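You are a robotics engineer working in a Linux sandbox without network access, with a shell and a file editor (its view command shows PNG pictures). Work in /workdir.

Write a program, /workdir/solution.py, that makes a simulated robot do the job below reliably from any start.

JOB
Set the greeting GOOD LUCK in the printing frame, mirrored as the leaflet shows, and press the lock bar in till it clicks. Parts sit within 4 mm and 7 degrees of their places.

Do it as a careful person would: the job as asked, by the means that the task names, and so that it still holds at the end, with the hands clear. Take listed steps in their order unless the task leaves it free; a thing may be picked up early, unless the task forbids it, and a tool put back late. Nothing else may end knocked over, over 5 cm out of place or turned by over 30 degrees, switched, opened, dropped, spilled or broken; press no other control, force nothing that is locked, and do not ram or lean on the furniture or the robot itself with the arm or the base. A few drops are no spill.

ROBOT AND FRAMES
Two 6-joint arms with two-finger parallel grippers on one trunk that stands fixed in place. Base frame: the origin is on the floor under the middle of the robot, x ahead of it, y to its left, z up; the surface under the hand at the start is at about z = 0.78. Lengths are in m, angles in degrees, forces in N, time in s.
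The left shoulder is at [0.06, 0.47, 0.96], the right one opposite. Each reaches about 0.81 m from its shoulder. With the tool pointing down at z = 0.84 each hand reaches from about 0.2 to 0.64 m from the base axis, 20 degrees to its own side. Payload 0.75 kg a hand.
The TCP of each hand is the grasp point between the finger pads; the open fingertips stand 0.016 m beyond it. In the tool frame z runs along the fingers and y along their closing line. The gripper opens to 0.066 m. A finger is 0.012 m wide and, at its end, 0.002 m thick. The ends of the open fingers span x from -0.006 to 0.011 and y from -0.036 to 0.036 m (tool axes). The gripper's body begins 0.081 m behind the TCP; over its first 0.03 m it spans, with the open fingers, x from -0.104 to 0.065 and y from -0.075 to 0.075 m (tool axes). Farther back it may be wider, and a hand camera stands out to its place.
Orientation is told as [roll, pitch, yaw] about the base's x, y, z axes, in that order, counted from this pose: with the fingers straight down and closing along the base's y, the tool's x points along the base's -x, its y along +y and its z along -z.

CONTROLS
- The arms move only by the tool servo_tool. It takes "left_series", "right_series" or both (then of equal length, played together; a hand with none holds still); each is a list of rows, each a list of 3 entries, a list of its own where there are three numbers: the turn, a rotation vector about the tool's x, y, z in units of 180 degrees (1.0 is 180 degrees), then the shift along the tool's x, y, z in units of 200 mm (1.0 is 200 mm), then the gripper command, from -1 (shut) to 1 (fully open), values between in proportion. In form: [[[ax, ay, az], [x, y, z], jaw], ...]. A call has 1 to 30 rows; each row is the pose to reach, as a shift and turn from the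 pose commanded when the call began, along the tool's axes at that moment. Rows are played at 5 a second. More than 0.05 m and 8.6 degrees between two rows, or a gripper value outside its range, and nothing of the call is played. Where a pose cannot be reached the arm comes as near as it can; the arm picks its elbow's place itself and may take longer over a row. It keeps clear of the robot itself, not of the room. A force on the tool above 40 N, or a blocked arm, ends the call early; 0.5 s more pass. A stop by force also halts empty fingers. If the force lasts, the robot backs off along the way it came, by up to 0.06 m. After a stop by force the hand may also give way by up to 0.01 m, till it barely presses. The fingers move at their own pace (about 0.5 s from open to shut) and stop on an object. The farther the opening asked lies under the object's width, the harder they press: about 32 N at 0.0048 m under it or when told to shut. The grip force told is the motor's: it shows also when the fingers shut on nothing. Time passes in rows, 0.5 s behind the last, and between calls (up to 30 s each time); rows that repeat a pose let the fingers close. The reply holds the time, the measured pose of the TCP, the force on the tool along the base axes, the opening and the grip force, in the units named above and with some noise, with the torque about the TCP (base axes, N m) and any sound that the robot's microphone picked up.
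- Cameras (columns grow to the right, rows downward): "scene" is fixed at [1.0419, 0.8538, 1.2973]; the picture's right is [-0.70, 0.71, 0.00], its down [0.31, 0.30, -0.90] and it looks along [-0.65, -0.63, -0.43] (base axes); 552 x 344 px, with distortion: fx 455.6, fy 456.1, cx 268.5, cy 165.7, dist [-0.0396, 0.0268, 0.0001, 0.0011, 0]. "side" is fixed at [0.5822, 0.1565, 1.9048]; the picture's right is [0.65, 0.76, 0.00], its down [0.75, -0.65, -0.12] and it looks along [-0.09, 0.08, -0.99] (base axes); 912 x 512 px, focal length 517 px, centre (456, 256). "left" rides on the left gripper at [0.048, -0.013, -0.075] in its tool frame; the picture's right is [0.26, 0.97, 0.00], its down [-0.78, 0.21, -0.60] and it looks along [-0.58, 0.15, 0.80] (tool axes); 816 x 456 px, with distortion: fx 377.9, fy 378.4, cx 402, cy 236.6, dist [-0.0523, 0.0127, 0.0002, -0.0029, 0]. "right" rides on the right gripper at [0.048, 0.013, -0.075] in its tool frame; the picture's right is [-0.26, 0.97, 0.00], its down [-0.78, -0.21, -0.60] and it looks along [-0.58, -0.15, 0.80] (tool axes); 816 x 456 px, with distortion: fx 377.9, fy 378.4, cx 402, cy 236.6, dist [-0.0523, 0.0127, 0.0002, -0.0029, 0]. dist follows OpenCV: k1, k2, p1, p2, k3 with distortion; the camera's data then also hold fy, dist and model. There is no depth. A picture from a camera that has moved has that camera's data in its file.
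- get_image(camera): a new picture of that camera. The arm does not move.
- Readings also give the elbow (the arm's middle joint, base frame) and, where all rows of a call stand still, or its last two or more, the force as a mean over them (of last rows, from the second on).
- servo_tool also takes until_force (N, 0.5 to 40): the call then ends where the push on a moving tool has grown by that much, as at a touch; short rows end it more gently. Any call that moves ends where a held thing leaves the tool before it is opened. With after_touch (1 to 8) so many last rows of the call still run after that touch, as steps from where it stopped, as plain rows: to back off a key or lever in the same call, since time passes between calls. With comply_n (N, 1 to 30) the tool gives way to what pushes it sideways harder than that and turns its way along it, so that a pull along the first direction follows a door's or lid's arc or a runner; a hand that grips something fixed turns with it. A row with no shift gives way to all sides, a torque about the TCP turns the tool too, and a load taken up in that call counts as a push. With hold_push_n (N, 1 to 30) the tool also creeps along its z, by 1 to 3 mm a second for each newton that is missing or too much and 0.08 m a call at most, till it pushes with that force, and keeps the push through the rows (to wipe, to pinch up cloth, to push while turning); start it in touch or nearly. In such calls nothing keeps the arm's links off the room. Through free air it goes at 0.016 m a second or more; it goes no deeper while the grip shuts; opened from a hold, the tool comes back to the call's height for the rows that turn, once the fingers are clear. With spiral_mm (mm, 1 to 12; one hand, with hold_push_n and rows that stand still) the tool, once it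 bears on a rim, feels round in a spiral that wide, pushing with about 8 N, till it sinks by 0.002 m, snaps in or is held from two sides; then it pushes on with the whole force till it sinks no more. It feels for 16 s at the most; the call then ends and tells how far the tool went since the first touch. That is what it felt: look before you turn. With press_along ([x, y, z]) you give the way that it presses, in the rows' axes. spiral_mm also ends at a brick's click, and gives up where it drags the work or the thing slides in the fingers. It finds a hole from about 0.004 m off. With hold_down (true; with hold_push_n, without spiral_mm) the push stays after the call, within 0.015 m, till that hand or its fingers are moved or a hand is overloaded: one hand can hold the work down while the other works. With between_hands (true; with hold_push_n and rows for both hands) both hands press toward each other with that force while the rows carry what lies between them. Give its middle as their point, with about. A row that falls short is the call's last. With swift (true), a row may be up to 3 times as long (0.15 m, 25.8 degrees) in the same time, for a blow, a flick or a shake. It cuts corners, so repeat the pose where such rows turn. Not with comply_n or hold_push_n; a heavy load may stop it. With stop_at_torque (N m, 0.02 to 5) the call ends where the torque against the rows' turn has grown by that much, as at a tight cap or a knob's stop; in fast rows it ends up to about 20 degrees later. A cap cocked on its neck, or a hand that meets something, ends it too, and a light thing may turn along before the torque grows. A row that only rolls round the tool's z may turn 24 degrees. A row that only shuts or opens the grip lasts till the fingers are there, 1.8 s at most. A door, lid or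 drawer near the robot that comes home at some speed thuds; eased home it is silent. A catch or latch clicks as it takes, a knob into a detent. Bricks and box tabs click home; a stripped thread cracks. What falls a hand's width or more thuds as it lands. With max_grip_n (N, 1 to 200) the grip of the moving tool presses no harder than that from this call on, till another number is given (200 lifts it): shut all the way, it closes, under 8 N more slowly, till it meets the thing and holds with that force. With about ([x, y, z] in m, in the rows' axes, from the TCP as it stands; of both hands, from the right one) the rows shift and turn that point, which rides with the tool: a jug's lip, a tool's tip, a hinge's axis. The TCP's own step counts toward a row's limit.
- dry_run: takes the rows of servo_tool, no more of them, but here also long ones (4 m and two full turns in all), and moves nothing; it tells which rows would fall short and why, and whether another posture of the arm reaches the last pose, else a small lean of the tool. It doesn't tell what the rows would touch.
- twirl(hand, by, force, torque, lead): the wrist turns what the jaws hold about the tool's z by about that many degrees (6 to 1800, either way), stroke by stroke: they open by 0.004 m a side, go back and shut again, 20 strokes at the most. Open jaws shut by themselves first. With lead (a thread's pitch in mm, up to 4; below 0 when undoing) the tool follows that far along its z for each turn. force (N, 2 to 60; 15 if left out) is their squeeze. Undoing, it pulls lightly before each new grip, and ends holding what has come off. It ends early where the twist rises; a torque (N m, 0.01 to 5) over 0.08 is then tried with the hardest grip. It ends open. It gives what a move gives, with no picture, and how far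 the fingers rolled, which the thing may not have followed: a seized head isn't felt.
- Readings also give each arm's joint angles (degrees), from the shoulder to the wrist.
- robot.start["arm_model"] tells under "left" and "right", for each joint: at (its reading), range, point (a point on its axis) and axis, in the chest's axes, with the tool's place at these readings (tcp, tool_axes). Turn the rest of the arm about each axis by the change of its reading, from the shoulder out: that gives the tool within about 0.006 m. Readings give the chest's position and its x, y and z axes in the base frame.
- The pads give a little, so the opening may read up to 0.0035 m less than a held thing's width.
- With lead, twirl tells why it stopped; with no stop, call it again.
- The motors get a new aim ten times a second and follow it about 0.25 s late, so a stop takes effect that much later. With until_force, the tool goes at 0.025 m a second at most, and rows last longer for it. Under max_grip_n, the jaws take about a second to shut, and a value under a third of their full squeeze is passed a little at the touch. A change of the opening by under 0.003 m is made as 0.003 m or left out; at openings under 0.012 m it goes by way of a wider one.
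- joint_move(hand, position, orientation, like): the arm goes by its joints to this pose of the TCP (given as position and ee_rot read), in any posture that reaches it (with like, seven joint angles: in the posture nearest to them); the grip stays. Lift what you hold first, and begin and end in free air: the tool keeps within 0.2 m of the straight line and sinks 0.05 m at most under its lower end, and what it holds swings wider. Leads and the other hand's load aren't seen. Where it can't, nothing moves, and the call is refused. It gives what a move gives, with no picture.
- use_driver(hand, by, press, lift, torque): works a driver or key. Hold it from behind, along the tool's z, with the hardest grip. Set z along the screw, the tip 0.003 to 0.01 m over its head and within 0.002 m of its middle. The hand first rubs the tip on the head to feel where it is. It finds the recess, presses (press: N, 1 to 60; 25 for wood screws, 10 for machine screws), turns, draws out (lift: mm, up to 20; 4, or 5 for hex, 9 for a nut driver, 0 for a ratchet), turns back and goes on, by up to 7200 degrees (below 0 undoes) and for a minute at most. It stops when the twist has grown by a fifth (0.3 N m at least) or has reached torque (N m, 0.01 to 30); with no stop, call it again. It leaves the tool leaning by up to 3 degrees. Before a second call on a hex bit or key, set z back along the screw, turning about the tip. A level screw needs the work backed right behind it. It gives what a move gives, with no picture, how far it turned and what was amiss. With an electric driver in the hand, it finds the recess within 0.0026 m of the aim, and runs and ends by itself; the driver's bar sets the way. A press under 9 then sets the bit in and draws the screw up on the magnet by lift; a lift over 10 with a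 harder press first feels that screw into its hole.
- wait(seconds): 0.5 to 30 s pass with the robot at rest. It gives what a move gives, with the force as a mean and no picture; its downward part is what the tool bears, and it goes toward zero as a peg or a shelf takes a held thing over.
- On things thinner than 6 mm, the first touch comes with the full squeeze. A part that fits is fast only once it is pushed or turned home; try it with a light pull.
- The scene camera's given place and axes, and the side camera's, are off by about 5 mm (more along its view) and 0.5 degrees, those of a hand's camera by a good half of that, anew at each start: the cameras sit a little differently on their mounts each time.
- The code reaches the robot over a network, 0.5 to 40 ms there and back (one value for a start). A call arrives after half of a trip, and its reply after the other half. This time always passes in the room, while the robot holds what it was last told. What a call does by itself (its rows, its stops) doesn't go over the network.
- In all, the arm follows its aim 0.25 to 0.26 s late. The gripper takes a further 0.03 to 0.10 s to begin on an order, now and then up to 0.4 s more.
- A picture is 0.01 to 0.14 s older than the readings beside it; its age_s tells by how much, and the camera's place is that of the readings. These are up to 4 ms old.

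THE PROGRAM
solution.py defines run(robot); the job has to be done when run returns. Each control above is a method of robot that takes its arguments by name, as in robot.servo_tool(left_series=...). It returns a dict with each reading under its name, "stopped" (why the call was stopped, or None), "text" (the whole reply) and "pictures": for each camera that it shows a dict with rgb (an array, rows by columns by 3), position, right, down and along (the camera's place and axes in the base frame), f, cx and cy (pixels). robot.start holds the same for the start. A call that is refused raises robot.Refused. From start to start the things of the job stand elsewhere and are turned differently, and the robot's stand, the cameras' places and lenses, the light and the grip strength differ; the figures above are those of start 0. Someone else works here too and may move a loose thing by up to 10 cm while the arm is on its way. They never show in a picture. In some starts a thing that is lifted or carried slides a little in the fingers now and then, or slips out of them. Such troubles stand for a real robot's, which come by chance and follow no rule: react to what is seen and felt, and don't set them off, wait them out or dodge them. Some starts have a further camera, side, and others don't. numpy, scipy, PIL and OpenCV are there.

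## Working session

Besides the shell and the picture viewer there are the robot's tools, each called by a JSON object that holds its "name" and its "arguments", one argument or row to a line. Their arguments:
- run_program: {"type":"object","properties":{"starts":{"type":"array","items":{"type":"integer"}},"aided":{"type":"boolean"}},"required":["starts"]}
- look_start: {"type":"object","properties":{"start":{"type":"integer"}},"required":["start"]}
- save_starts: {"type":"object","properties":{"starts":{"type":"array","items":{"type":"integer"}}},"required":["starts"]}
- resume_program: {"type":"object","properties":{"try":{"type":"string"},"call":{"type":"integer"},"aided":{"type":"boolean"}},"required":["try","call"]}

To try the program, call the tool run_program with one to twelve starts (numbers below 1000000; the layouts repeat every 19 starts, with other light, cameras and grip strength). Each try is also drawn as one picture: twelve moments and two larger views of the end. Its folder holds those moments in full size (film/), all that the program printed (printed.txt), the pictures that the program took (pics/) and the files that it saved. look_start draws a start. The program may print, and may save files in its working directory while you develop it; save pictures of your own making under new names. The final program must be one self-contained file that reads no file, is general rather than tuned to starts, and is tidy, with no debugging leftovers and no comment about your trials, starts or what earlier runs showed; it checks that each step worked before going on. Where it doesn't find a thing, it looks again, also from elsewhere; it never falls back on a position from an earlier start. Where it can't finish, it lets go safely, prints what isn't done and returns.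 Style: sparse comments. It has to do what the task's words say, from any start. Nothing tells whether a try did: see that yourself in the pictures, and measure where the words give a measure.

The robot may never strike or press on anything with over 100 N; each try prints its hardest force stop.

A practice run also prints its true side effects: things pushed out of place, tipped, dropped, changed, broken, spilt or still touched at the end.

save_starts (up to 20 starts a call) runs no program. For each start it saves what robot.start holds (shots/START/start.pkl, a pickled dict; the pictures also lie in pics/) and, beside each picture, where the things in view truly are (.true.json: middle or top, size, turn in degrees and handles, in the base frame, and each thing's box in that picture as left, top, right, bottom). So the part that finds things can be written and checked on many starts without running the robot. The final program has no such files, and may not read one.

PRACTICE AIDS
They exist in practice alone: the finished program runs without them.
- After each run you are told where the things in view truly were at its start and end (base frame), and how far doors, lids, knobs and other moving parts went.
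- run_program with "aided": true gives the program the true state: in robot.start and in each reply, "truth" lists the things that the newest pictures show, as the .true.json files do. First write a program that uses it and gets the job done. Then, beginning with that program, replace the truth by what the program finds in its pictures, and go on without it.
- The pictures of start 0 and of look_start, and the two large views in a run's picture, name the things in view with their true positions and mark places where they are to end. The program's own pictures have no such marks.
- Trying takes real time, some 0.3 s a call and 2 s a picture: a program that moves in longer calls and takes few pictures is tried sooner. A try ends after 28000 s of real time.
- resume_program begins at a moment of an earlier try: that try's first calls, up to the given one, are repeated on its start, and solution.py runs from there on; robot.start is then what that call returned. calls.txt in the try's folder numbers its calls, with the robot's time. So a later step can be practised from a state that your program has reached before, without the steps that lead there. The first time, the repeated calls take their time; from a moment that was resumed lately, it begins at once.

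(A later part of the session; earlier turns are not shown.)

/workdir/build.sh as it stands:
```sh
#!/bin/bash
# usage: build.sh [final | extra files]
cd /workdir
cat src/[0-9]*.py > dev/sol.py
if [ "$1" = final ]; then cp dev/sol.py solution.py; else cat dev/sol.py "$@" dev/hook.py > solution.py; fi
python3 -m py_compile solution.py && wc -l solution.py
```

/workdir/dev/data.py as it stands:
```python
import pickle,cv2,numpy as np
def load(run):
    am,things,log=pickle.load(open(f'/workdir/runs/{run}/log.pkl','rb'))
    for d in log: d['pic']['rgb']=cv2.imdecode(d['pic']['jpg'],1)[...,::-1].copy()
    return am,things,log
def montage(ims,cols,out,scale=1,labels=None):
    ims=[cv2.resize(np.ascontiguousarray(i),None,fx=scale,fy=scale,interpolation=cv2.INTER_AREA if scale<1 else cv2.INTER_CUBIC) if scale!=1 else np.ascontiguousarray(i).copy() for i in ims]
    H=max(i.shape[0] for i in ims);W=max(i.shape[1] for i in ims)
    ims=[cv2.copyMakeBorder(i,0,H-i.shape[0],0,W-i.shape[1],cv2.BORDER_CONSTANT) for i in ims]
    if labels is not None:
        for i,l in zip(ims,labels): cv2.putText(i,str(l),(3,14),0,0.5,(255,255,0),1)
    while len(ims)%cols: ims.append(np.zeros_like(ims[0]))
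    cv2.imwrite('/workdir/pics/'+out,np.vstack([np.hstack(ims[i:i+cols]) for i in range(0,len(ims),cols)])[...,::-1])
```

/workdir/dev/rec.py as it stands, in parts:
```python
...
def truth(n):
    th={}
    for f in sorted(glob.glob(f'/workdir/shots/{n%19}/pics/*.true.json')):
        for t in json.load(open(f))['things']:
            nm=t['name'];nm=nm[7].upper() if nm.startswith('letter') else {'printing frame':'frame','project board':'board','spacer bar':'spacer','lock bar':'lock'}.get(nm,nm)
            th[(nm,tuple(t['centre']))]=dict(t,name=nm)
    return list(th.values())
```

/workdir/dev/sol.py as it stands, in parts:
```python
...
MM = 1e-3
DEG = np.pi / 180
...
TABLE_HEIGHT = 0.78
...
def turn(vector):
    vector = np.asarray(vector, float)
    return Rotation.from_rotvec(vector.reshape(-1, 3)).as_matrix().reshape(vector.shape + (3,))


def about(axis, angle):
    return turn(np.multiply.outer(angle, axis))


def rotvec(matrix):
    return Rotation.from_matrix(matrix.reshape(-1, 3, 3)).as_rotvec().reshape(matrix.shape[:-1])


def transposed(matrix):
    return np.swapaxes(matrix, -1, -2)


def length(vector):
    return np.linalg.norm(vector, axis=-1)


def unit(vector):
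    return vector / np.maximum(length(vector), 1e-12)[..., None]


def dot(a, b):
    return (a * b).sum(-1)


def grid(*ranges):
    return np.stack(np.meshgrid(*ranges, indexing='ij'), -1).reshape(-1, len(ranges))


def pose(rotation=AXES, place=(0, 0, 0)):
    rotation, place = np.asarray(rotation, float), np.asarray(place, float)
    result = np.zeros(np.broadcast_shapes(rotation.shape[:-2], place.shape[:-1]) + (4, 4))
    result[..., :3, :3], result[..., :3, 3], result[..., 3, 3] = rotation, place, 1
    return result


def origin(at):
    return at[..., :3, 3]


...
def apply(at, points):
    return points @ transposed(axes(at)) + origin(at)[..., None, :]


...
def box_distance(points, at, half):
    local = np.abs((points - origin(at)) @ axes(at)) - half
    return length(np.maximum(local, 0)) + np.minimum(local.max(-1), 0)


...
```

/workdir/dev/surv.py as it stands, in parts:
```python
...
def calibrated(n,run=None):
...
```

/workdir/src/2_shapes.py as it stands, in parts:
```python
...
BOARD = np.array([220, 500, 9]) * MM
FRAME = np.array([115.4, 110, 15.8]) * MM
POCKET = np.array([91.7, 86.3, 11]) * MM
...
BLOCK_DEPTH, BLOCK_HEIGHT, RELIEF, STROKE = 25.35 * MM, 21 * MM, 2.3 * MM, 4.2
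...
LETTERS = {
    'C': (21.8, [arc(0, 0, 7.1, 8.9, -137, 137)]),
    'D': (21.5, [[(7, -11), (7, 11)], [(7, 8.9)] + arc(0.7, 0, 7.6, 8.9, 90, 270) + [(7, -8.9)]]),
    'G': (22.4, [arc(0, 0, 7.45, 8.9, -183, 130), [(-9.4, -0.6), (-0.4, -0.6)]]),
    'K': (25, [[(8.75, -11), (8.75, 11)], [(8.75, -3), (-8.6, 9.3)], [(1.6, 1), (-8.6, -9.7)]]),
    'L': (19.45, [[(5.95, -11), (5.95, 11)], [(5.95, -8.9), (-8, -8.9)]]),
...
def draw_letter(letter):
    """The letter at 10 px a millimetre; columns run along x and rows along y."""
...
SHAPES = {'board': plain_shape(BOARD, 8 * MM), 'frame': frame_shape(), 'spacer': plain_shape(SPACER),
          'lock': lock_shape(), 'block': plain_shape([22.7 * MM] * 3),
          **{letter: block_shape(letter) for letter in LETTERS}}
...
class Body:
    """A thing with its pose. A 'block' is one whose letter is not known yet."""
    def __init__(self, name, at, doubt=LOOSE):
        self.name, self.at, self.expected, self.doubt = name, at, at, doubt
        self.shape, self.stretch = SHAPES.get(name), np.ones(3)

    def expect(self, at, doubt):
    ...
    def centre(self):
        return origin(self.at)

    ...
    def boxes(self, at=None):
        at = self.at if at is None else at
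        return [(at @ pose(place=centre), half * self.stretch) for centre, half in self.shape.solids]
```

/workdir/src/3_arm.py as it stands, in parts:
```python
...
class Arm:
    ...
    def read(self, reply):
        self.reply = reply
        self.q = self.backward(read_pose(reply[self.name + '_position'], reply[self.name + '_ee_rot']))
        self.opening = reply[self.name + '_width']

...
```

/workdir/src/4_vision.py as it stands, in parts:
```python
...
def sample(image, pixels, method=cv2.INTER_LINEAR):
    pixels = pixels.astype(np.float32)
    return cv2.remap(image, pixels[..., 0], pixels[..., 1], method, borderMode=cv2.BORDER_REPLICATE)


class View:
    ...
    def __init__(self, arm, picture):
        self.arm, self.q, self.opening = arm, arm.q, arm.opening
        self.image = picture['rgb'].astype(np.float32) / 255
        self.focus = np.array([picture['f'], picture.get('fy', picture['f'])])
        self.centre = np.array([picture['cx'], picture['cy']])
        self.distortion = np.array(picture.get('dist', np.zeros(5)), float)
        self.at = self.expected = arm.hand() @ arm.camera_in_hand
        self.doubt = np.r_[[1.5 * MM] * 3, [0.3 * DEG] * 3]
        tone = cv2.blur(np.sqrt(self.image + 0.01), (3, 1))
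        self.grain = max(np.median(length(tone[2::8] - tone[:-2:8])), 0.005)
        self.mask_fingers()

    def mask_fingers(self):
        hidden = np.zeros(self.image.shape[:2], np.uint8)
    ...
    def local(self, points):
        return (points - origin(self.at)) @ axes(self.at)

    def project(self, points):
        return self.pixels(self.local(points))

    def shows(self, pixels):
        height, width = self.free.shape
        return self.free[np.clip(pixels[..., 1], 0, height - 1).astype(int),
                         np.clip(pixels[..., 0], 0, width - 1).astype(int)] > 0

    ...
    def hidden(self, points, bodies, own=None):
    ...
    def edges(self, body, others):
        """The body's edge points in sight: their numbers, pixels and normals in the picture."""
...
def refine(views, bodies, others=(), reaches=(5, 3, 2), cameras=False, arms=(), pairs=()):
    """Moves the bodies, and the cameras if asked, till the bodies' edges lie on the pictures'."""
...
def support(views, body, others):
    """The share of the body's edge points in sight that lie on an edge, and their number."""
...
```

View /workdir/pics/m.png

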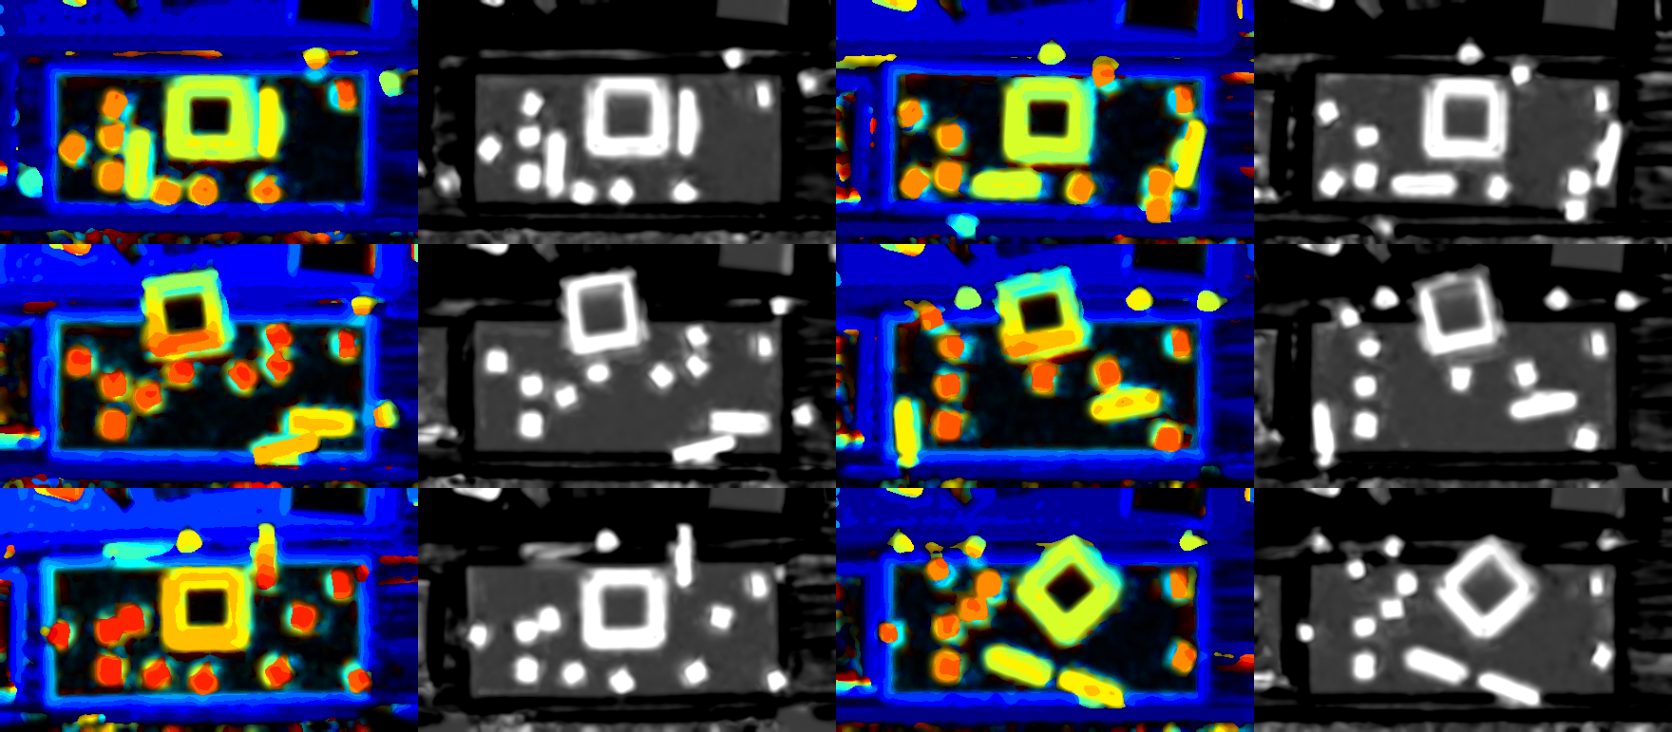

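```bash
cd /workdir/src; cat > 5_find.py <<'E'

# ---------------------------------------------------------------- finding things

class Chart:
    """The table seen from above, put together from several views."""

    def __init__(self, views, middle, size, cell):
        self.views, self.cell = views, cell
        self.shape = tuple(np.ceil(np.array(size) / cell / 8).astype(int) * 8)
        self.corner = np.array(middle[:2]) - (np.array(self.shape) - 1) * cell / 2
        self.places = self.corner + cell * np.moveaxis(np.indices(self.shape), 0, -1)

    def flatten(self, view, image, height):
        coarse = self.corner + self.cell * (8 * np.moveaxis(np.indices(np.array(self.shape) // 8 + 2), 0, -1) - 4.5)
        pixels = view.project(np.dstack([coarse, np.full(coarse.shape[:2], height)])).astype(np.float32)
        pixels = cv2.resize(pixels, None, fx=8, fy=8)[8:-8, 8:-8]
        return cv2.remap(image, pixels, None, cv2.INTER_LINEAR)

    def colours(self, height):
        """The logarithms of red, green and blue, as the median over the views."""
        layers = np.array([self.flatten(view, np.dstack([view.image, view.free]).astype(np.float32), height)
                           for view in self.views])
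        seen = layers[..., 3:] > 0.99
        ranked = np.sort(np.where(seen, layers[..., :3], 1), axis=0)
        return np.log(np.take_along_axis(ranked, np.maximum(seen.sum(0) - 1, 0)[None] // 2, 0)[0] + 0.03)

    def relief(self, floor):
        """How surely something stands above the board's height, and the height of its top."""
        details, heights = [], floor + np.arange(0, 60, 2.5) * MM
        for view in self.views:
            tone = cv2.GaussianBlur(np.log(view.image + 0.03), (0, 0), 1)
            tone -= cv2.blur(tone, (15, 15))
            tone /= np.sqrt(cv2.blur(dot(tone, tone), (9, 9)) + 0.04 ** 2)[..., None]
            details.append(np.dstack([tone, np.ones_like(tone[..., 0])])
                           * cv2.erode(view.free, np.ones((9, 9)))[..., None])
        agreement = []
        for height in heights:
            total = squares = 0
            for view, detail in zip(self.views, details):
                layer = self.flatten(view, detail, height)
                total, squares = total + layer, squares + layer * layer
            pairs = total * total - squares
            agreement.append(cv2.GaussianBlur(pairs[..., :3].sum(2) / np.maximum(pairs[..., 3], 4),
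                                              (0, 0), 5 * MM / self.cell))
        low, high = np.split(np.array(agreement), [6])
        return high.max(0) - low[:5].max(0), heights[6 + high.argmax(0)]

    def covered(self, bodies, margin):
        mask = np.zeros(self.shape, np.uint8)
        for body in bodies:
            for at, half in body.boxes():
                corners = (apply(at, grid(*[(-1, 1)] * 3) * (half + margin))[:, :2] - self.corner) / self.cell
                cv2.fillConvexPoly(mask, cv2.convexHull(np.round(corners[:, ::-1]).astype(np.int32)), 1)
        return mask > 0

    def peaks(self, score, count, apart):
        score, found = score.copy(), []
        for _ in range(count):
            cell = np.unravel_index(score.argmax(), self.shape)
            found.append(cell)
            score[length(self.places - self.places[cell]) < apart] = -np.inf
        return found

    def rectangles(self, score, size, rim, count, hollow=0, yaws=np.arange(0, 180, 3) * DEG):
        """Places and yaws of rectangles that score higher than the rim around them."""
        reach = int((length(np.array(size[:2])) / 2 + rim) / self.cell)
        offsets = self.cell * (np.moveaxis(np.indices((2 * reach + 1,) * 2), 0, -1) - reach)
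        results = []
        for yaw in yaws:
            outside = (np.abs(offsets @ about(Z, yaw)[:2, :2]) - np.array(size[:2]) / 2).max(-1)
            inside = (outside < 0) & (outside > -(hollow or 1))
            around = ~inside & (outside < rim)
            results.append(cv2.filter2D(score.astype(np.float32), -1, inside / inside.sum() - around / around.sum()))
        results = np.array(results)
        return [(self.places[cell], yaws[results[:, cell[0], cell[1]].argmax()])
                for cell in self.peaks(results.max(0), count, 25 * MM)]


def nearest_views(views, point, count=7):
    showing = [view for view in views if view.shows(view.project(point))]
    return sorted(showing, key=lambda view: length(origin(view.at) - point))[:count]


def edge_maps(view):
    """For eight directions, how near each pixel is to an edge across that direction."""
    if view.edge_maps is None:
        tone = cv2.GaussianBlur(np.sqrt(view.image + 0.01), (0, 0), 1)
        across, down = (cv2.Sobel(tone, -1, *order) / (5 * view.grain) for order in ((1, 0), (0, 1)))
        xx, xy, yy = dot(across, across), dot(across, down), dot(down, down)
        maps = []
        for angle in np.arange(8) * np.pi / 8:
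            swing = (xx - yy) / 2 * np.cos(2 * angle) + xy * np.sin(2 * angle)
            power = np.sqrt(np.abs((xx + yy) / 2 + swing)) - np.sqrt(np.abs((xx + yy) / 2 - swing))
            power = cv2.GaussianBlur(np.sqrt(np.clip((power - 0.5) / 5, 0, 1)), (0, 0), 1.2)
            maps.append(np.round((power - 0.3) * 100) * view.free)
        view.edge_maps = np.array(maps, np.int8)
    return view.edge_maps


def search(views, name, centre, turns, spread, others, tries=2):
    """The best fitting body of that name among the turns and nearby places, and its support."""
    shape = SHAPES[name]
    some = np.linspace(0, len(shape.points) - 1, 48 if name == 'block' else 110).astype(int)
    points, directions = (part[some] @ transposed(turns) for part in (shape.points, shape.directions))
    shifts = grid(*[np.linspace(-far, far, 1 + 2 * round(far / (2 * MM))) for far in spread])
    score = np.zeros((len(turns), len(shifts)))
    views = nearest_views(views, centre)
    for view in views:
        eye = (origin(view.at) - centre) @ turns
        facing = dot(shape.normals[some], (eye[:, None] - shape.points[some])[:, :, None]) > 0
        seen = np.where(shape.ridges[some], facing.any(-1), facing.all(-1))
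        pixels = view.project(centre + points)
        along = view.project(centre + points + directions * MM) - pixels
        bins = np.round(np.arctan2(along[..., 0], -along[..., 1]) * 8 / np.pi).astype(int) % 8
        maps = edge_maps(view)
        strides = np.array([1, maps.shape[2]])
        seen &= ((pixels >= 0) & (pixels < maps.shape[:0:-1])).all(-1)
        index = (bins * maps[0].size + np.round(pixels).astype(int) @ strides - 2 * maps.size * ~seen).astype(np.int32)
        moves = np.round(view.project(centre + shifts) - view.project(centre)).astype(np.int32) @ strides
        score += maps.take(index[:, None] + moves[:, None].astype(np.int32), mode='clip').sum(-1, dtype=np.int32)
    best = (None, 0)
    for _ in range(tries if views else 0):
        k, shift = np.unravel_index(score.argmax(), score.shape)
        score[length(rotvec(turns @ turns[k].T)) < 13 * DEG] = -np.inf
        body = Body(name, pose(turns[k], centre + shifts[shift]))
        refine(views, [body], others, (4, 3, 2, 2))
        share, count = support(views, body, others)
        best = max(best, (body, share * (count > 40)), key=lambda found: found[1])
    return best


def paint(views, body, points):
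    """The logarithm of the colour that most views see at these points of a body."""
    colours = [[np.zeros(3)]]
    for view in nearest_views(views, body.centre):
        pixels = view.project(apply(body.at, points))
        colours.append(sample(view.image, pixels[None])[0][view.shows(pixels)])
    return np.log(np.median(np.vstack(colours), 0) + 0.03)


def letter_patterns():
    """Every letter in four turns, each also slightly askew, at 2 px a millimetre."""
    names, patterns = [], []
    for letter, quarter, skew in itertools.product(LETTERS, range(4), (-8, 0, 8)):
        warp = cv2.getRotationMatrix2D((139.5, 139.5), -90 * quarter - skew, 1)
        image = cv2.warpAffine(draw_letter(letter).astype(np.float32), warp, (280, 280))
        image = cv2.resize(cv2.GaussianBlur(image, (0, 0), 6), (56, 56), interpolation=cv2.INTER_AREA)
        names.append((letter, (90 * quarter + skew) * DEG))
        patterns.append(image[6:-6, 6:-6].ravel() - image[6:-6, 6:-6].mean())
    return names, np.array(patterns)


PATTERN_NAMES, PATTERNS = letter_patterns()
FACES = np.array([AXES, about(X, np.pi / 2), about(X, -np.pi / 2), about(Y, np.pi / 2), about(Y, -np.pi / 2),
                  about(X, np.pi)])


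def read_face(views, body, face, others):
    """How well a letter matches one face of a block, that letter and the block's pose; None if unseen."""
    plane = body.at @ pose(face, face[:, 2] * (np.abs(face[:, 2]) @ body.half + RELIEF * (0.8 - (body.name == 'block') / 2)))
    points = apply(plane, np.c_[grid(*[(np.arange(56) - 27.5) * MM / 2] * 2)[:, ::-1], np.zeros(56 * 56)])
    total = weight = 0
    for view in views:
        sight = origin(view.at) - origin(plane)
        slant, pixels = unit(sight) @ plane[:3, 2], view.project(points)
        if slant > 0.3 and view.shows(pixels).mean() > 0.97 and not view.hidden(origin(plane)[None], others)[0]:
            colours = sample(view.image, pixels.reshape(56, 56, 2))
            share = slant ** 4 / length(sight) ** 2
            total = total + share * np.log((colours[..., 2] + 0.03) / (colours[..., 0] + 0.03))
            weight += share
    if not weight:
        return None
    windows = np.lib.stride_tricks.sliding_window_view(total / weight, (44, 44)).reshape(169, -1)
    windows = windows - windows.mean(1, keepdims=True)
    match = windows @ unit(PATTERNS).T / np.maximum(length(windows), 0.12 * 44)[:, None]
    place, best = np.unravel_index(match.argmax(), match.shape)
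    letter, angle = PATTERN_NAMES[best]
    shift = np.r_[(place % 13 - 6) * MM / 2, (place // 13 - 6) * MM / 2, -BLOCK_HEIGHT / 2 - 0.8 * RELIEF]
    return match.max(), letter, plane @ pose(about(Z, angle), shift)


def read_block(views, body, others):
    """The block as a letter if one of its faces shows one, else as it was, noting its blank faces."""
    others = [other for other in others if other is not body]
    readings = [read_face(views, body, face, others) for face in FACES]
    body.blank |= {k for k, reading in enumerate(readings) if reading and reading[0] < 0.45}
    for match, letter, at in sorted(filter(None, readings), key=lambda reading: -reading[0])[:2]:
        for _ in range(2 if match > 0.55 else 0):
            block = Body(letter, at)
            near = nearest_views(views, block.centre)
            refine(near, [block], others, (4, 3, 2, 2))
            match, letter, at = read_face(views, block, AXES, others) or (0, letter, at)
            if (match > 0.75 and letter == block.name and support(near, block, others)[0] > 0.55
                    and abs(at[:3, 1] @ block.at[:3, 1]) > 0.9):
                return block
    return body


def leaning(angles, directions):
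    return np.array([AXES] + [turn(angle * DEG * about(Z, way * DEG)[:, 0])
                              for angle in angles for way in range(0, 360, 360 // directions)])


def find_board(views):
    chart = Chart(views, (0.42, 0), (0.6, 1.1), 3 * MM)
    colours = chart.colours(TABLE_HEIGHT + BOARD[2])
    green = np.clip(colours[..., 1] - colours[..., 0], -0.1, 0.25)
    (place, yaw), = chart.rectangles(green, BOARD, 20 * MM, 1, yaws=np.arange(-30, 30, 1.5) * DEG)
    board = Body('board', pose(about(Z, yaw), np.r_[place, TABLE_HEIGHT + BOARD[2] / 2]),
                 np.r_[10 * MM, 10 * MM, 2 * MM, 0.02 * DEG, 0.02 * DEG, 3 * DEG])
    refine(views, [board], reaches=(8, 5, 3, 2))
    return board if support(views, board, [])[0] > 0.5 else None


def find_frame(chart, raised, tops, others):
    for place, yaw in chart.rectangles(np.clip(raised, 0, 0.4), FRAME + 6 * MM, 10 * MM, 2, hollow=18 * MM):
        ring = (np.abs(length(chart.places - place) - 55 * MM) < 15 * MM) & (raised > 0.1)
        if ring.sum() > 100:
            turns = leaning((5, 10), 8)[:, None] @ about(Z, yaw + np.arange(-2, 3, 2) * DEG)
            frame, share = search(chart.views, 'frame', np.r_[place, np.median(tops[ring]) - POCKET[2]],
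                                  turns.reshape(-1, 3, 3), [4 * MM] * 3, others, 1)
            if share > 0.3:
                stripe = np.outer(np.arange(-30, 31, 5), X) * MM + [0, 49 * MM, POCKET[2]]
                sides = [Body('frame', frame.at @ pose(about(Z, k * np.pi / 2))) for k in range(4)]
                frame = max(sides, key=lambda side: paint(chart.views, side, stripe) @ [1, -1, 0])
                near = nearest_views(chart.views, frame.centre)
                refine(near, [frame], others, (6, 4, 3, 2))
                if support(near, frame, others)[0] > 0.55:
                    return frame
    return None


def find_bar(name, chart, colours, raised, floor, others):
    taken = chart.covered([other for other in others if other.name != 'board'], 3 * MM)
    if name == 'spacer':
        cue, rolls = np.clip(colours[..., 0] - colours[..., 1], 0.1, 0.6), np.arange(-30, 31, 15)
    else:
        cue, rolls = colours.min(2) + np.minimum(colours[..., 2] - colours[..., 0], 0), np.arange(-105, 106, 15)
    found = (None, 0.5)
    for score in (cue, np.clip(raised, 0, 0.4)):
        score = np.where(taken, np.median(score), score)
        for place, yaw in chart.rectangles(score, (90 * MM, 14 * MM), 12 * MM, 3):
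            angles = grid(rolls, np.arange(-15, 16, 5), np.arange(-2, 3, 2) + yaw / DEG)
            bar, share = search(chart.views, name, np.r_[place, floor + 14 * MM],
                                Rotation.from_euler('xyz', angles, degrees=True).as_matrix(),
                                [6 * MM, 6 * MM, 10 * MM], others)
            if share > found[1] and has_its_colour(chart.views, bar):
                found = (bar, share)
            if found[1] > 0.7:
                return found[0]
    return found[0]


def has_its_colour(views, body):
    along = np.outer(np.linspace(-1, 1, 9), X)
    if body.name == 'lock':
        knob = paint(views, body, along * 10 * MM + Z * 13 * MM)
        ends = paint(views, body, along[[0, 1, -2, -1]] * 40 * MM)
        return knob[0] - knob[2] > ends[0] - ends[2] + 0.25 and ends[0] - ends[2] < 0.3
    red, green, blue = paint(views, body, along * 0.8 * body.half)
    return red - green > 0.12 if body.name == 'spacer' else red - blue > 0.1


def find_block(views, centre, others):
    best = (None, 0.45)
    flat = about(Z, np.arange(0, 90, 7.5) * DEG)
    for turns in (flat, (leaning((15, 30), 12)[1:, None] @ flat).reshape(-1, 3, 3)):
        block, share = search(views, 'block', centre, turns, [8 * MM, 8 * MM, 6 * MM], others)
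        if share > 0.25:
            letter = read_block(views, block, others)
            if letter is not block:
                return letter
            if share > best[1] and has_its_colour(views, block):
                best = (block, share)
    return best[0]


def find_things(views, middle, size, known, wanted):
    """The wanted frame and bars, and all blocks, that stand in this area and are not known."""
    floor = next(body for body in known if body.name == 'board').centre[2] - BOARD[2] / 2
    chart, found = Chart(views, middle, size, 1.5 * MM), []
    raised, tops = chart.relief(floor)
    colours = chart.colours(floor + 22 * MM)
    for name in ('frame', 'spacer', 'lock'):
        if name in wanted:
            body = (find_frame(chart, raised, tops, known + found) if name == 'frame'
                    else find_bar(name, chart, colours, raised, floor, known + found))
            found += [body] if body else []
    wooden = cv2.dilate(cv2.blur(colours[..., 0] - colours[..., 2], (9, 9)), np.ones((5, 5))) > 0.1
    for cell in chart.peaks(raised * wooden * ~chart.covered(
            [body for body in known + found if body.name != 'board'], 5 * MM), 22, 20 * MM):
        things = [body for body in known + found if body.name != 'board']
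        if raised[cell] > 0.05 and not chart.covered(things, 4 * MM)[cell]:
            block = find_block(views, np.r_[chart.places[cell], tops[cell] - 12 * MM], known + found)
            if block and block.centre[2] > floor + 7 * MM and all(
                    box_distance(block.centre, *box) > 6 * MM for body in things for box in body.boxes()):
                found.append(block)
    return found

E
cd ..; python3 - <<'E'
s=open('src/2_shapes.py').read()
s=s.replace("        self.shape, self.stretch = SHAPES.get(name), np.ones(3)\n","        self.shape, self.stretch, self.blank = SHAPES.get(name), np.ones(3), set()\n")
open('src/2_shapes.py','w').write(s)
s=open('src/4_vision.py').read()
s=s.replace("        self.mask_fingers()\n\n    def mask","        self.edge_maps = None\n        self.mask_fingers()\n\n    def mask")
open('src/4_vision.py','w').write(s)
E
./build.sh; cd dev; cat >> surv.py <<'E'
def draw(v,bodies,s=1):
    im=cv2.resize((v.image**.8*255).astype(np.uint8),None,fx=s,fy=s,interpolation=cv2.INTER_CUBIC)
    for b in bodies:
        for u in v.edges(b,bodies)[1]: cv2.circle(im,tuple(np.round(((u+.5)*s-.5)*16).astype(int)),12,(255,0,255),-1,cv2.LINE_AA,4)
    return im
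def crop(v,bodies,P,r=.03,px=220):
    u=v.project(P);k=r*v.focus[0]/v.local(P)[2];s=px/2/k;M=np.array([[s,0,px/2-s*u[0]],[0,s,px/2-s*u[1]]])
    im=cv2.warpAffine((v.image**.8*255).astype(np.uint8),M,(px,px),flags=cv2.INTER_CUBIC)
    for b in bodies:
        for w in v.edges(b,bodies)[1]: cv2.circle(im,tuple(np.round((M@np.r_[w,1])*16).astype(int)),14,(255,0,255),-1,cv2.LINE_AA,4)
    return im
def compare(n,found,V,known):
    T=[t for t in truth(n) if len(t['name'])==1 or t['name'] in('frame','spacer','lock')];out=[];bad=[];left=list(found)
    for t in T:
        b=min(left,key=lambda b:np.linalg.norm(b.centre-t['centre']),default=None)
        if b is None or np.linalg.norm((b.centre-t['centre'])[:2])>.012: out.append('MISSING '+t['name']);bad.append((t['name'],np.array(t['centre'])));continue
        left.remove(b);tilt=np.degrees(np.arccos(b.at[2,2]));yaw=np.degrees(np.arctan2(b.at[1,0],b.at[0,0]));per=180 if b.name in('O','spacer','lock') else 360
        dy=(yaw-t['yaw']+per/2)%per-per/2;sup=S.support(S.nearest_views(V,b.centre),b,known+found)[0]
        if b.name=='block': out.append(f"?{t['name']}(T{t['tilt']} fit{min(np.degrees(np.arccos(np.abs(b.at[2,:3])))):.0f} {(b.half*2000).round(1)} s{sup:.2f} blank{len(b.blank)})");bad.append((t['name'],b.centre))
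        elif b.name!=t['name'] or (abs(tilt-t['tilt'])>3 and b.name!='spacer') or (abs(dy)>3 and t['tilt']<45): out.append(f"WRONG {t['name']}->{b.name} tilt {tilt:.0f}/{t['tilt']} dyaw {dy:.0f}");bad.append((t['name'],b.centre))
        else: out.append(f"{b.name}{sup*100:.0f}")
    for b in left: out.append(f'EXTRA {b.name} {b.centre}');bad.append(('x',b.centre))
    print(n,' '.join(out));return bad
E
cat > t4.py <<'E'
from surv import *
ims=[];lab=[]
for n in map(int,sys.argv[2:]):
    arms,V=calibrated(n);t=time.time();board=S.find_board(V[:8]);t1=time.time()
    found=S.find_things(V,board.centre+[.02,0,0],(.4,.68),[board],('frame','spacer','lock'));t2=time.time()
    for nm,P in compare(n,found,V,[board]):
        for v in S.nearest_views(V,P,2): ims.append(crop(v,found,P));lab.append(f'{n} {nm}')
    print('   t %.1f %.1f'%(t1-t,t2-t1),'board z %.1f'%(board.centre[2]*1000))
if ims: montage(ims[:48],8,sys.argv[1],1,lab)
E
export OMP_NUM_THREADS=1; python3 t4.py m.png 1 3 8 & python3 t4.py m2.png 10 0 5; wait
```

```text
1152 solution.py
1 frame93 G87 O96 O96 ?D(T90 fit2 [24.7 23.  21.8] s0.76 blank1) ?L(T90 fit2 [24.5 22.4 21.3] s0.94 blank0) U90 C90 K96 spacer91 lock78 Q92 T92 P97
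   t 1.1 37.1 board z 783.9
3 frame92 G91 O91 O95 D94 ?L(T90 fit3 [21.7 21.2 22.7] s0.86 blank0) ?U(T90 fit1 [21.2 24.8 23.1] s0.89 blank0) C91 K88 spacer94 lock82 Q94 P90 T93 EXTRA block [0.67 0.25 0.79]
   t 0.8 34.4 board z 783.5
8 frame62 G92 WRONG O->O tilt 6/23 dyaw 21 O96 D96 L97 U93 C97 K88 spacer91 lock87 Q97 T95 P97 EXTRA block [0.32 0.23 0.79]
   t 0.8 28.2 board z 785.7
10 frame57 G94 ?O(T90 fit1 [24.9 21.3 22.4] s0.89 blank3) O95 ?D(T90 fit1 [22.8 24.5 21.8] s0.78 blank1) L95 U95 C92 ?K(T90 fit2 [21.3 23.1 24.8] s0.84 blank3) spacer96 lock67 T93 Q97 P93
   t 1.0 44.0 board z 784.1
0 MISSING frame G89 O94 O94 ?D(T90 fit3 [24.8 21.1 21.6] s0.90 blank3) L93 U93 C91 K95 MISSING spacer lock84 T90 Q93 P92 EXTRA spacer [0.43 0.01 0.8 ]
   t 0.8 36.1 board z 786.8
5 frame96 ?G(T90 fit1 [21.2 22.2 24.4] s0.92 blank1) O94 O98 D90 L94 U90 ?C(T90 fit2 [21.8 21.1 24.6] s0.88 blank0) K96 spacer92 lock84 Q97 T93 P90 EXTRA block [0.37 0.28 0.81]
   t 0.8 29.5 board z 782.6
```

```bash
cd /workdir; ls; ls src dev; wc -l src/*; cat build.sh; cat src/1_geom.py src/2_shapes.py
```

```text
__pycache__
build.sh
dev
dump.py
dump2.py
pics
runs
shots
solution.py
src
start0
dev:
006_start4_left_err.pkl
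006_start4_lin.pkl
006_start4_poses.pkl
006_start4_right_err.pkl
006_start4_sqrt.pkl
006_start4_srgb.pkl
006_start9_left_err.pkl
006_start9_lin.pkl
006_start9_poses.pkl
006_start9_right_err.pkl
006_start9_sqrt.pkl
006_start9_srgb.pkl
an1.py
an2.py
an3.py
arm0.py
cache_008_start1.pkl
cache_008_start5.pkl
cache_009_start0.pkl
cache_009_start10.pkl
cache_009_start11.pkl
cache_009_start12.pkl
cache_009_start2.pkl
cache_009_start3.pkl
cache_009_start4.pkl
cache_009_start6.pkl
cache_009_start8.pkl
cache_009_start9.pkl
data.py
exp1.py
fake.py
fit1.py
fit2.py
fr1.py
gl1.py
glyphs.pkl
hand1.py
hand2.py
hand3.py
hook.py
kin.py
leaf.py
o4.txt
o9.txt
rec.py
sol.py
surv.py
t1.py
t2.py
t3.py
t4.py
vis0.py

src:
1_geom.py
2_shapes.py
3_arm.py
4_vision.py
5_find.py
  111 src/1_geom.py
  169 src/2_shapes.py
  245 src/3_arm.py
  294 src/4_vision.py
  299 src/5_find.py
 1118 total
#!/bin/bash
# usage: build.sh [final | extra files]
cd /workdir
cat src/[0-9]*.py > dev/sol.py
if [ "$1" = final ]; then cp dev/sol.py solution.py; else cat dev/sol.py "$@" dev/hook.py > solution.py; fi
python3 -m py_compile solution.py && wc -l solution.py
"""Set GOOD LUCK, mirrored, in the printing frame and lock it.

Lengths are in metres and angles in radians. Poses are 4 x 4 matrices, often stacked.
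"""
import copy
import itertools

import cv2
import numpy as np
from scipy.spatial.transform import Rotation

MM = 1e-3
DEG = np.pi / 180
X, Y, Z = AXES = np.eye(3)
DOWN = np.diag([-1.0, 1.0, -1.0])
TABLE_HEIGHT = 0.78


class Trouble(Exception):
    """A step did not work; the job goes on after a new look."""


# ---------------------------------------------------------------- geometry

def turn(vector):
    vector = np.asarray(vector, float)
    return Rotation.from_rotvec(vector.reshape(-1, 3)).as_matrix().reshape(vector.shape + (3,))


def about(axis, angle):
    return turn(np.multiply.outer(angle, axis))


def rotvec(matrix):
    return Rotation.from_matrix(matrix.reshape(-1, 3, 3)).as_rotvec().reshape(matrix.shape[:-1])


def transposed(matrix):
    return np.swapaxes(matrix, -1, -2)


def length(vector):
    return np.linalg.norm(vector, axis=-1)


def unit(vector):
    return vector / np.maximum(length(vector), 1e-12)[..., None]


def dot(a, b):
    return (a * b).sum(-1)


def grid(*ranges):
    return np.stack(np.meshgrid(*ranges, indexing='ij'), -1).reshape(-1, len(ranges))


def pose(rotation=AXES, place=(0, 0, 0)):
    rotation, place = np.asarray(rotation, float), np.asarray(place, float)
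    result = np.zeros(np.broadcast_shapes(rotation.shape[:-2], place.shape[:-1]) + (4, 4))
    result[..., :3, :3], result[..., :3, 3], result[..., 3, 3] = rotation, place, 1
    return result


def origin(at):
    return at[..., :3, 3]


def axes(at):
    return at[..., :3, :3]


def inverse(at):
    back = transposed(axes(at))
    return pose(back, -dot(back, origin(at)[..., None, :]))


def apply(at, points):
    return points @ transposed(axes(at)) + origin(at)[..., None, :]


def shifted(at, shift):
    return pose(axes(at), origin(at) + shift)


def nudged(at, step):
    """Shift by step[:3] and turn in place by step[3:], along the base axes."""
    return pose(turn(step[..., 3:6]) @ axes(at), origin(at) + step[..., :3])


def step_between(start, end):
    return np.concatenate([origin(end) - origin(start),
                           rotvec(axes(end) @ transposed(axes(start)))], -1)


def box_distance(points, at, half):
    local = np.abs((points - origin(at)) @ axes(at)) - half
    return length(np.maximum(local, 0)) + np.minimum(local.max(-1), 0)


def clearance(points, radii, boxes, far=0.04):
    """The smallest gap between each set of balls and the boxes, up to far."""
    gap = np.full(len(points), far)
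    low, high = points.min(1) - np.max(radii), points.max(1) + np.max(radii)
    for at, half in boxes:
        reach = np.abs(axes(at)) @ half + far
        near = ((low < origin(at) + reach) & (high > origin(at) - reach)).all(1)
        if near.any():
            gap[near] = np.minimum(gap[near], (box_distance(points[near], at, half) - radii).min(1))
    return gap


# ---------------------------------------------------------------- shapes

# The frame's x runs along its rows and its y toward the red stripe; z = 0 is its floor.
ROWS = ('GOOD', 'LUCK')
BOARD = np.array([220, 500, 9]) * MM
FRAME = np.array([115.4, 110, 15.8]) * MM
POCKET = np.array([91.7, 86.3, 11]) * MM
SPACER = np.array([90.1, 15.8, 15.8]) * MM
LOCK = np.array([90, 17.8, 11]) * MM
KNOB = np.array([27.4, 11, 10.8]) * MM
BLOCK_DEPTH, BLOCK_HEIGHT, RELIEF, STROKE = 25.35 * MM, 21 * MM, 2.3 * MM, 4.2


def arc(x, y, a, b, start, end):
    angles = np.linspace(start, end, 25) * DEG
    return list(zip(x + a * np.cos(angles), y + b * np.sin(angles)))


# Each block's width and the middle lines of its mirrored letter, in mm.
LETTERS = {
    'C': (21.8, [arc(0, 0, 7.1, 8.9, -137, 137)]),
    'D': (21.5, [[(7, -11), (7, 11)], [(7, 8.9)] + arc(0.7, 0, 7.6, 8.9, 90, 270) + [(7, -8.9)]]),
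    'G': (22.4, [arc(0, 0, 7.45, 8.9, -183, 130), [(-9.4, -0.6), (-0.4, -0.6)]]),
    'K': (25, [[(8.75, -11), (8.75, 11)], [(8.75, -3), (-8.6, 9.3)], [(1.6, 1), (-8.6, -9.7)]]),
    'L': (19.45, [[(5.95, -11), (5.95, 11)], [(5.95, -8.9), (-8, -8.9)]]),
    'O': (22.95, [arc(0, 0, 7.65, 8.9, 0, 375)]),
    'P': (20.4, [[(6.5, -11), (6.5, 11)], [(6.5, 8.9)] + arc(0.5, 3.6, 6.9, 5.3, 90, 270) + [(6.5, -1.7)]]),
    'Q': (24, [arc(0.2, 0, 8.1, 8.9, 0, 375), [(-0.4, -2.6), (-8.4, -8.7)]]),
    'T': (21, [[(-8.8, 8.9), (8.8, 8.9)], [(0, 8.9), (0, -11)]]),
    'U': (24, [[(-8.2, 11)] + arc(0, -1, 8.2, 7.9, 180, 360) + [(8.2, 11)]]),
}


def draw_letter(letter):
    """The letter at 10 px a millimetre; columns run along x and rows along y."""
    image = np.zeros((280, 280), np.uint8)
    for line in LETTERS[letter][1]:
        line = np.array(line, float)
        across = unit(np.gradient(line, axis=0))[:, ::-1] * [-1, 1] * STROKE / 2
        for k in range(len(line) - 1):
            quad = np.vstack([line[k:k + 2] + across[k:k + 2], (line[k:k + 2] - across[k:k + 2])[::-1]])
            cv2.fillConvexPoly(image, np.round(quad * 10 + 139.5).astype(np.int32), 1)
    return image


class Shape:
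    """Solid boxes, and points on edges that a camera can find.

    An edge point has a place, a direction, and a normal and a span for both faces that meet there.
    A ridge shows when one of these faces does; any other edge needs both.
    """

    def __init__(self, size):
        self.half = np.array(size) / 2
        self.solids, self.rows = [], []

    def line(self, start, end, normals=(Z, Z), spans=(0 * Z, 0 * Z), ridge=True, spacing=4 * MM):
        count = max(3, int(length(end - start) / spacing))
        for share in (np.arange(count) + 1) / (count + 1):
            self.rows.append(np.r_[start + share * (end - start), unit(end - start),
                                   np.ravel(normals), np.ravel(spans), ridge])

    def box(self, centre, size, solid=True, spacing=3.5 * MM):
        half = np.diag(size) / 2
        if solid:
            self.solids.append((np.array(centre, float), np.array(size) / 2))
        for k, a, b in itertools.product(range(3), (-1, 1), (-1, 1)):
            first, second = a * half[k - 1], b * half[k - 2]
            middle = centre + first + second
            self.line(middle - half[k], middle + half[k], (unit(first), unit(second)),
                      (-2 * second, -2 * first), spacing=spacing)
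        return self

    def done(self):
        rows = np.array(self.rows)
        self.points, self.directions, self.ridges = rows[:, :3], rows[:, 3:6], rows[:, 18] > 0
        self.normals, self.spans = rows[:, 6:12].reshape(-1, 2, 3), rows[:, 12:18].reshape(-1, 2, 3)
        signs = grid(*[(-1, 0, 1)] * 3)
        self.hull = np.vstack([centre + signs * half for centre, half in self.solids])
        return self


def outline(width, depth, centre):
    corners = centre + np.array([[-1, -1, 0], [1, -1, 0], [1, 1, 0], [-1, 1, 0]]) * [width, depth, 0] / 2
    return zip(corners, np.roll(corners, -1, 0))


def frame_shape():
    shape, wall = Shape(FRAME), (FRAME - POCKET) / 2
    shape.box(Z * (POCKET[2] - FRAME[2] / 2), FRAME, solid=False, spacing=4.5 * MM)
    shape.solids.append((-Z * wall[2], np.r_[FRAME[:2] / 2, wall[2]]))
    for start, end in outline(*POCKET[:2], 0 * Z):
        out, up = unit(start + end), Z * POCKET[2]
        shape.line(start + up, end + up, (Z, -out), (out * wall, -up))
        shape.line(start, end, (Z, -out), (-out * POCKET, up), ridge=False)
        shape.solids.append((out * (POCKET + wall) / 2 + up / 2,
                             np.where(out != 0, wall, np.r_[FRAME[:2], POCKET[2]]) / 2))
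    for start, end in outline(80.2 * MM, 6 * MM, np.array([0, 49.05, 11.3]) * MM):
        shape.line(start, end)
    return shape.done()


def lock_shape():
    shape = Shape(LOCK).box(0 * Z, LOCK).box(Z * (LOCK[2] + KNOB[2]) / 2, KNOB)
    for side in (-1, 1):
        rivet = np.c_[arc(30 * side, 0, 3, 3, 0, 360)[::3], np.full(9, 5.7)] * MM
        for start, end in zip(rivet, rivet[1:]):
            shape.rows.append(np.r_[(start + end) / 2, unit(end - start), Z, Z, np.zeros(6), True])
    return shape.done()


def block_shape(letter):
    size = np.array([LETTERS[letter][0] * MM, BLOCK_DEPTH, BLOCK_HEIGHT])
    shape = Shape(size).box(0 * Z, size)
    contours, _ = cv2.findContours(draw_letter(letter), cv2.RETR_LIST, cv2.CHAIN_APPROX_NONE)
    for contour in contours:
        points = np.c_[(contour[:, 0] - 139.5) / 10 * MM, np.full(len(contour), BLOCK_HEIGHT / 2)]
        for k in range(0, len(points), 20):
            before, here, after = points[k - 7], points[k], points[(k + 7) % len(points)]
            if unit(here - before) @ unit(after - here) > 0.9:
                along = unit(after - before)
                out = np.cross(Z, along)
                shape.rows.append(np.r_[here + Z * RELIEF, along, Z, -out, np.zeros(6), False])
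                shape.rows.append(np.r_[here, along, Z, out, np.zeros(6), False])
    return shape.done()


def plain_shape(size, spacing=3.5 * MM):
    return Shape(size).box(0 * Z, size, spacing=spacing).done()


SHAPES = {'board': plain_shape(BOARD, 8 * MM), 'frame': frame_shape(), 'spacer': plain_shape(SPACER),
          'lock': lock_shape(), 'block': plain_shape([22.7 * MM] * 3),
          **{letter: block_shape(letter) for letter in LETTERS}}

# How far a pose may be off: shift, turn and, for a block not yet read, stretch.
FIXED = np.r_[[0.05 * MM] * 3, [0.02 * DEG] * 3]
SEEN = np.r_[[0.3 * MM] * 3, [0.7 * DEG] * 3]
RESTING = np.r_[3 * MM, 3 * MM, 0.3 * MM, 0.2 * DEG, 0.2 * DEG, 8 * DEG]
LOOSE = np.r_[[4 * MM] * 3, [10 * DEG] * 3]


class Body:
    """A thing with its pose. A 'block' is one whose letter is not known yet."""

    def __init__(self, name, at, doubt=LOOSE):
        self.name, self.at, self.expected, self.doubt = name, at, at, doubt
        self.shape, self.stretch, self.blank = SHAPES.get(name), np.ones(3), set()

    def expect(self, at, doubt):
        self.at, self.expected, self.doubt = at, at, doubt

    @property
    def centre(self):
        return origin(self.at)

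    @property
    def half(self):
        return self.shape.half * self.stretch

    @property
    def hull(self):
        return self.shape.hull * self.stretch

    def boxes(self, at=None):
        at = self.at if at is None else at
        return [(at @ pose(place=centre), half * self.stretch) for centre, half in self.shape.solids]
```

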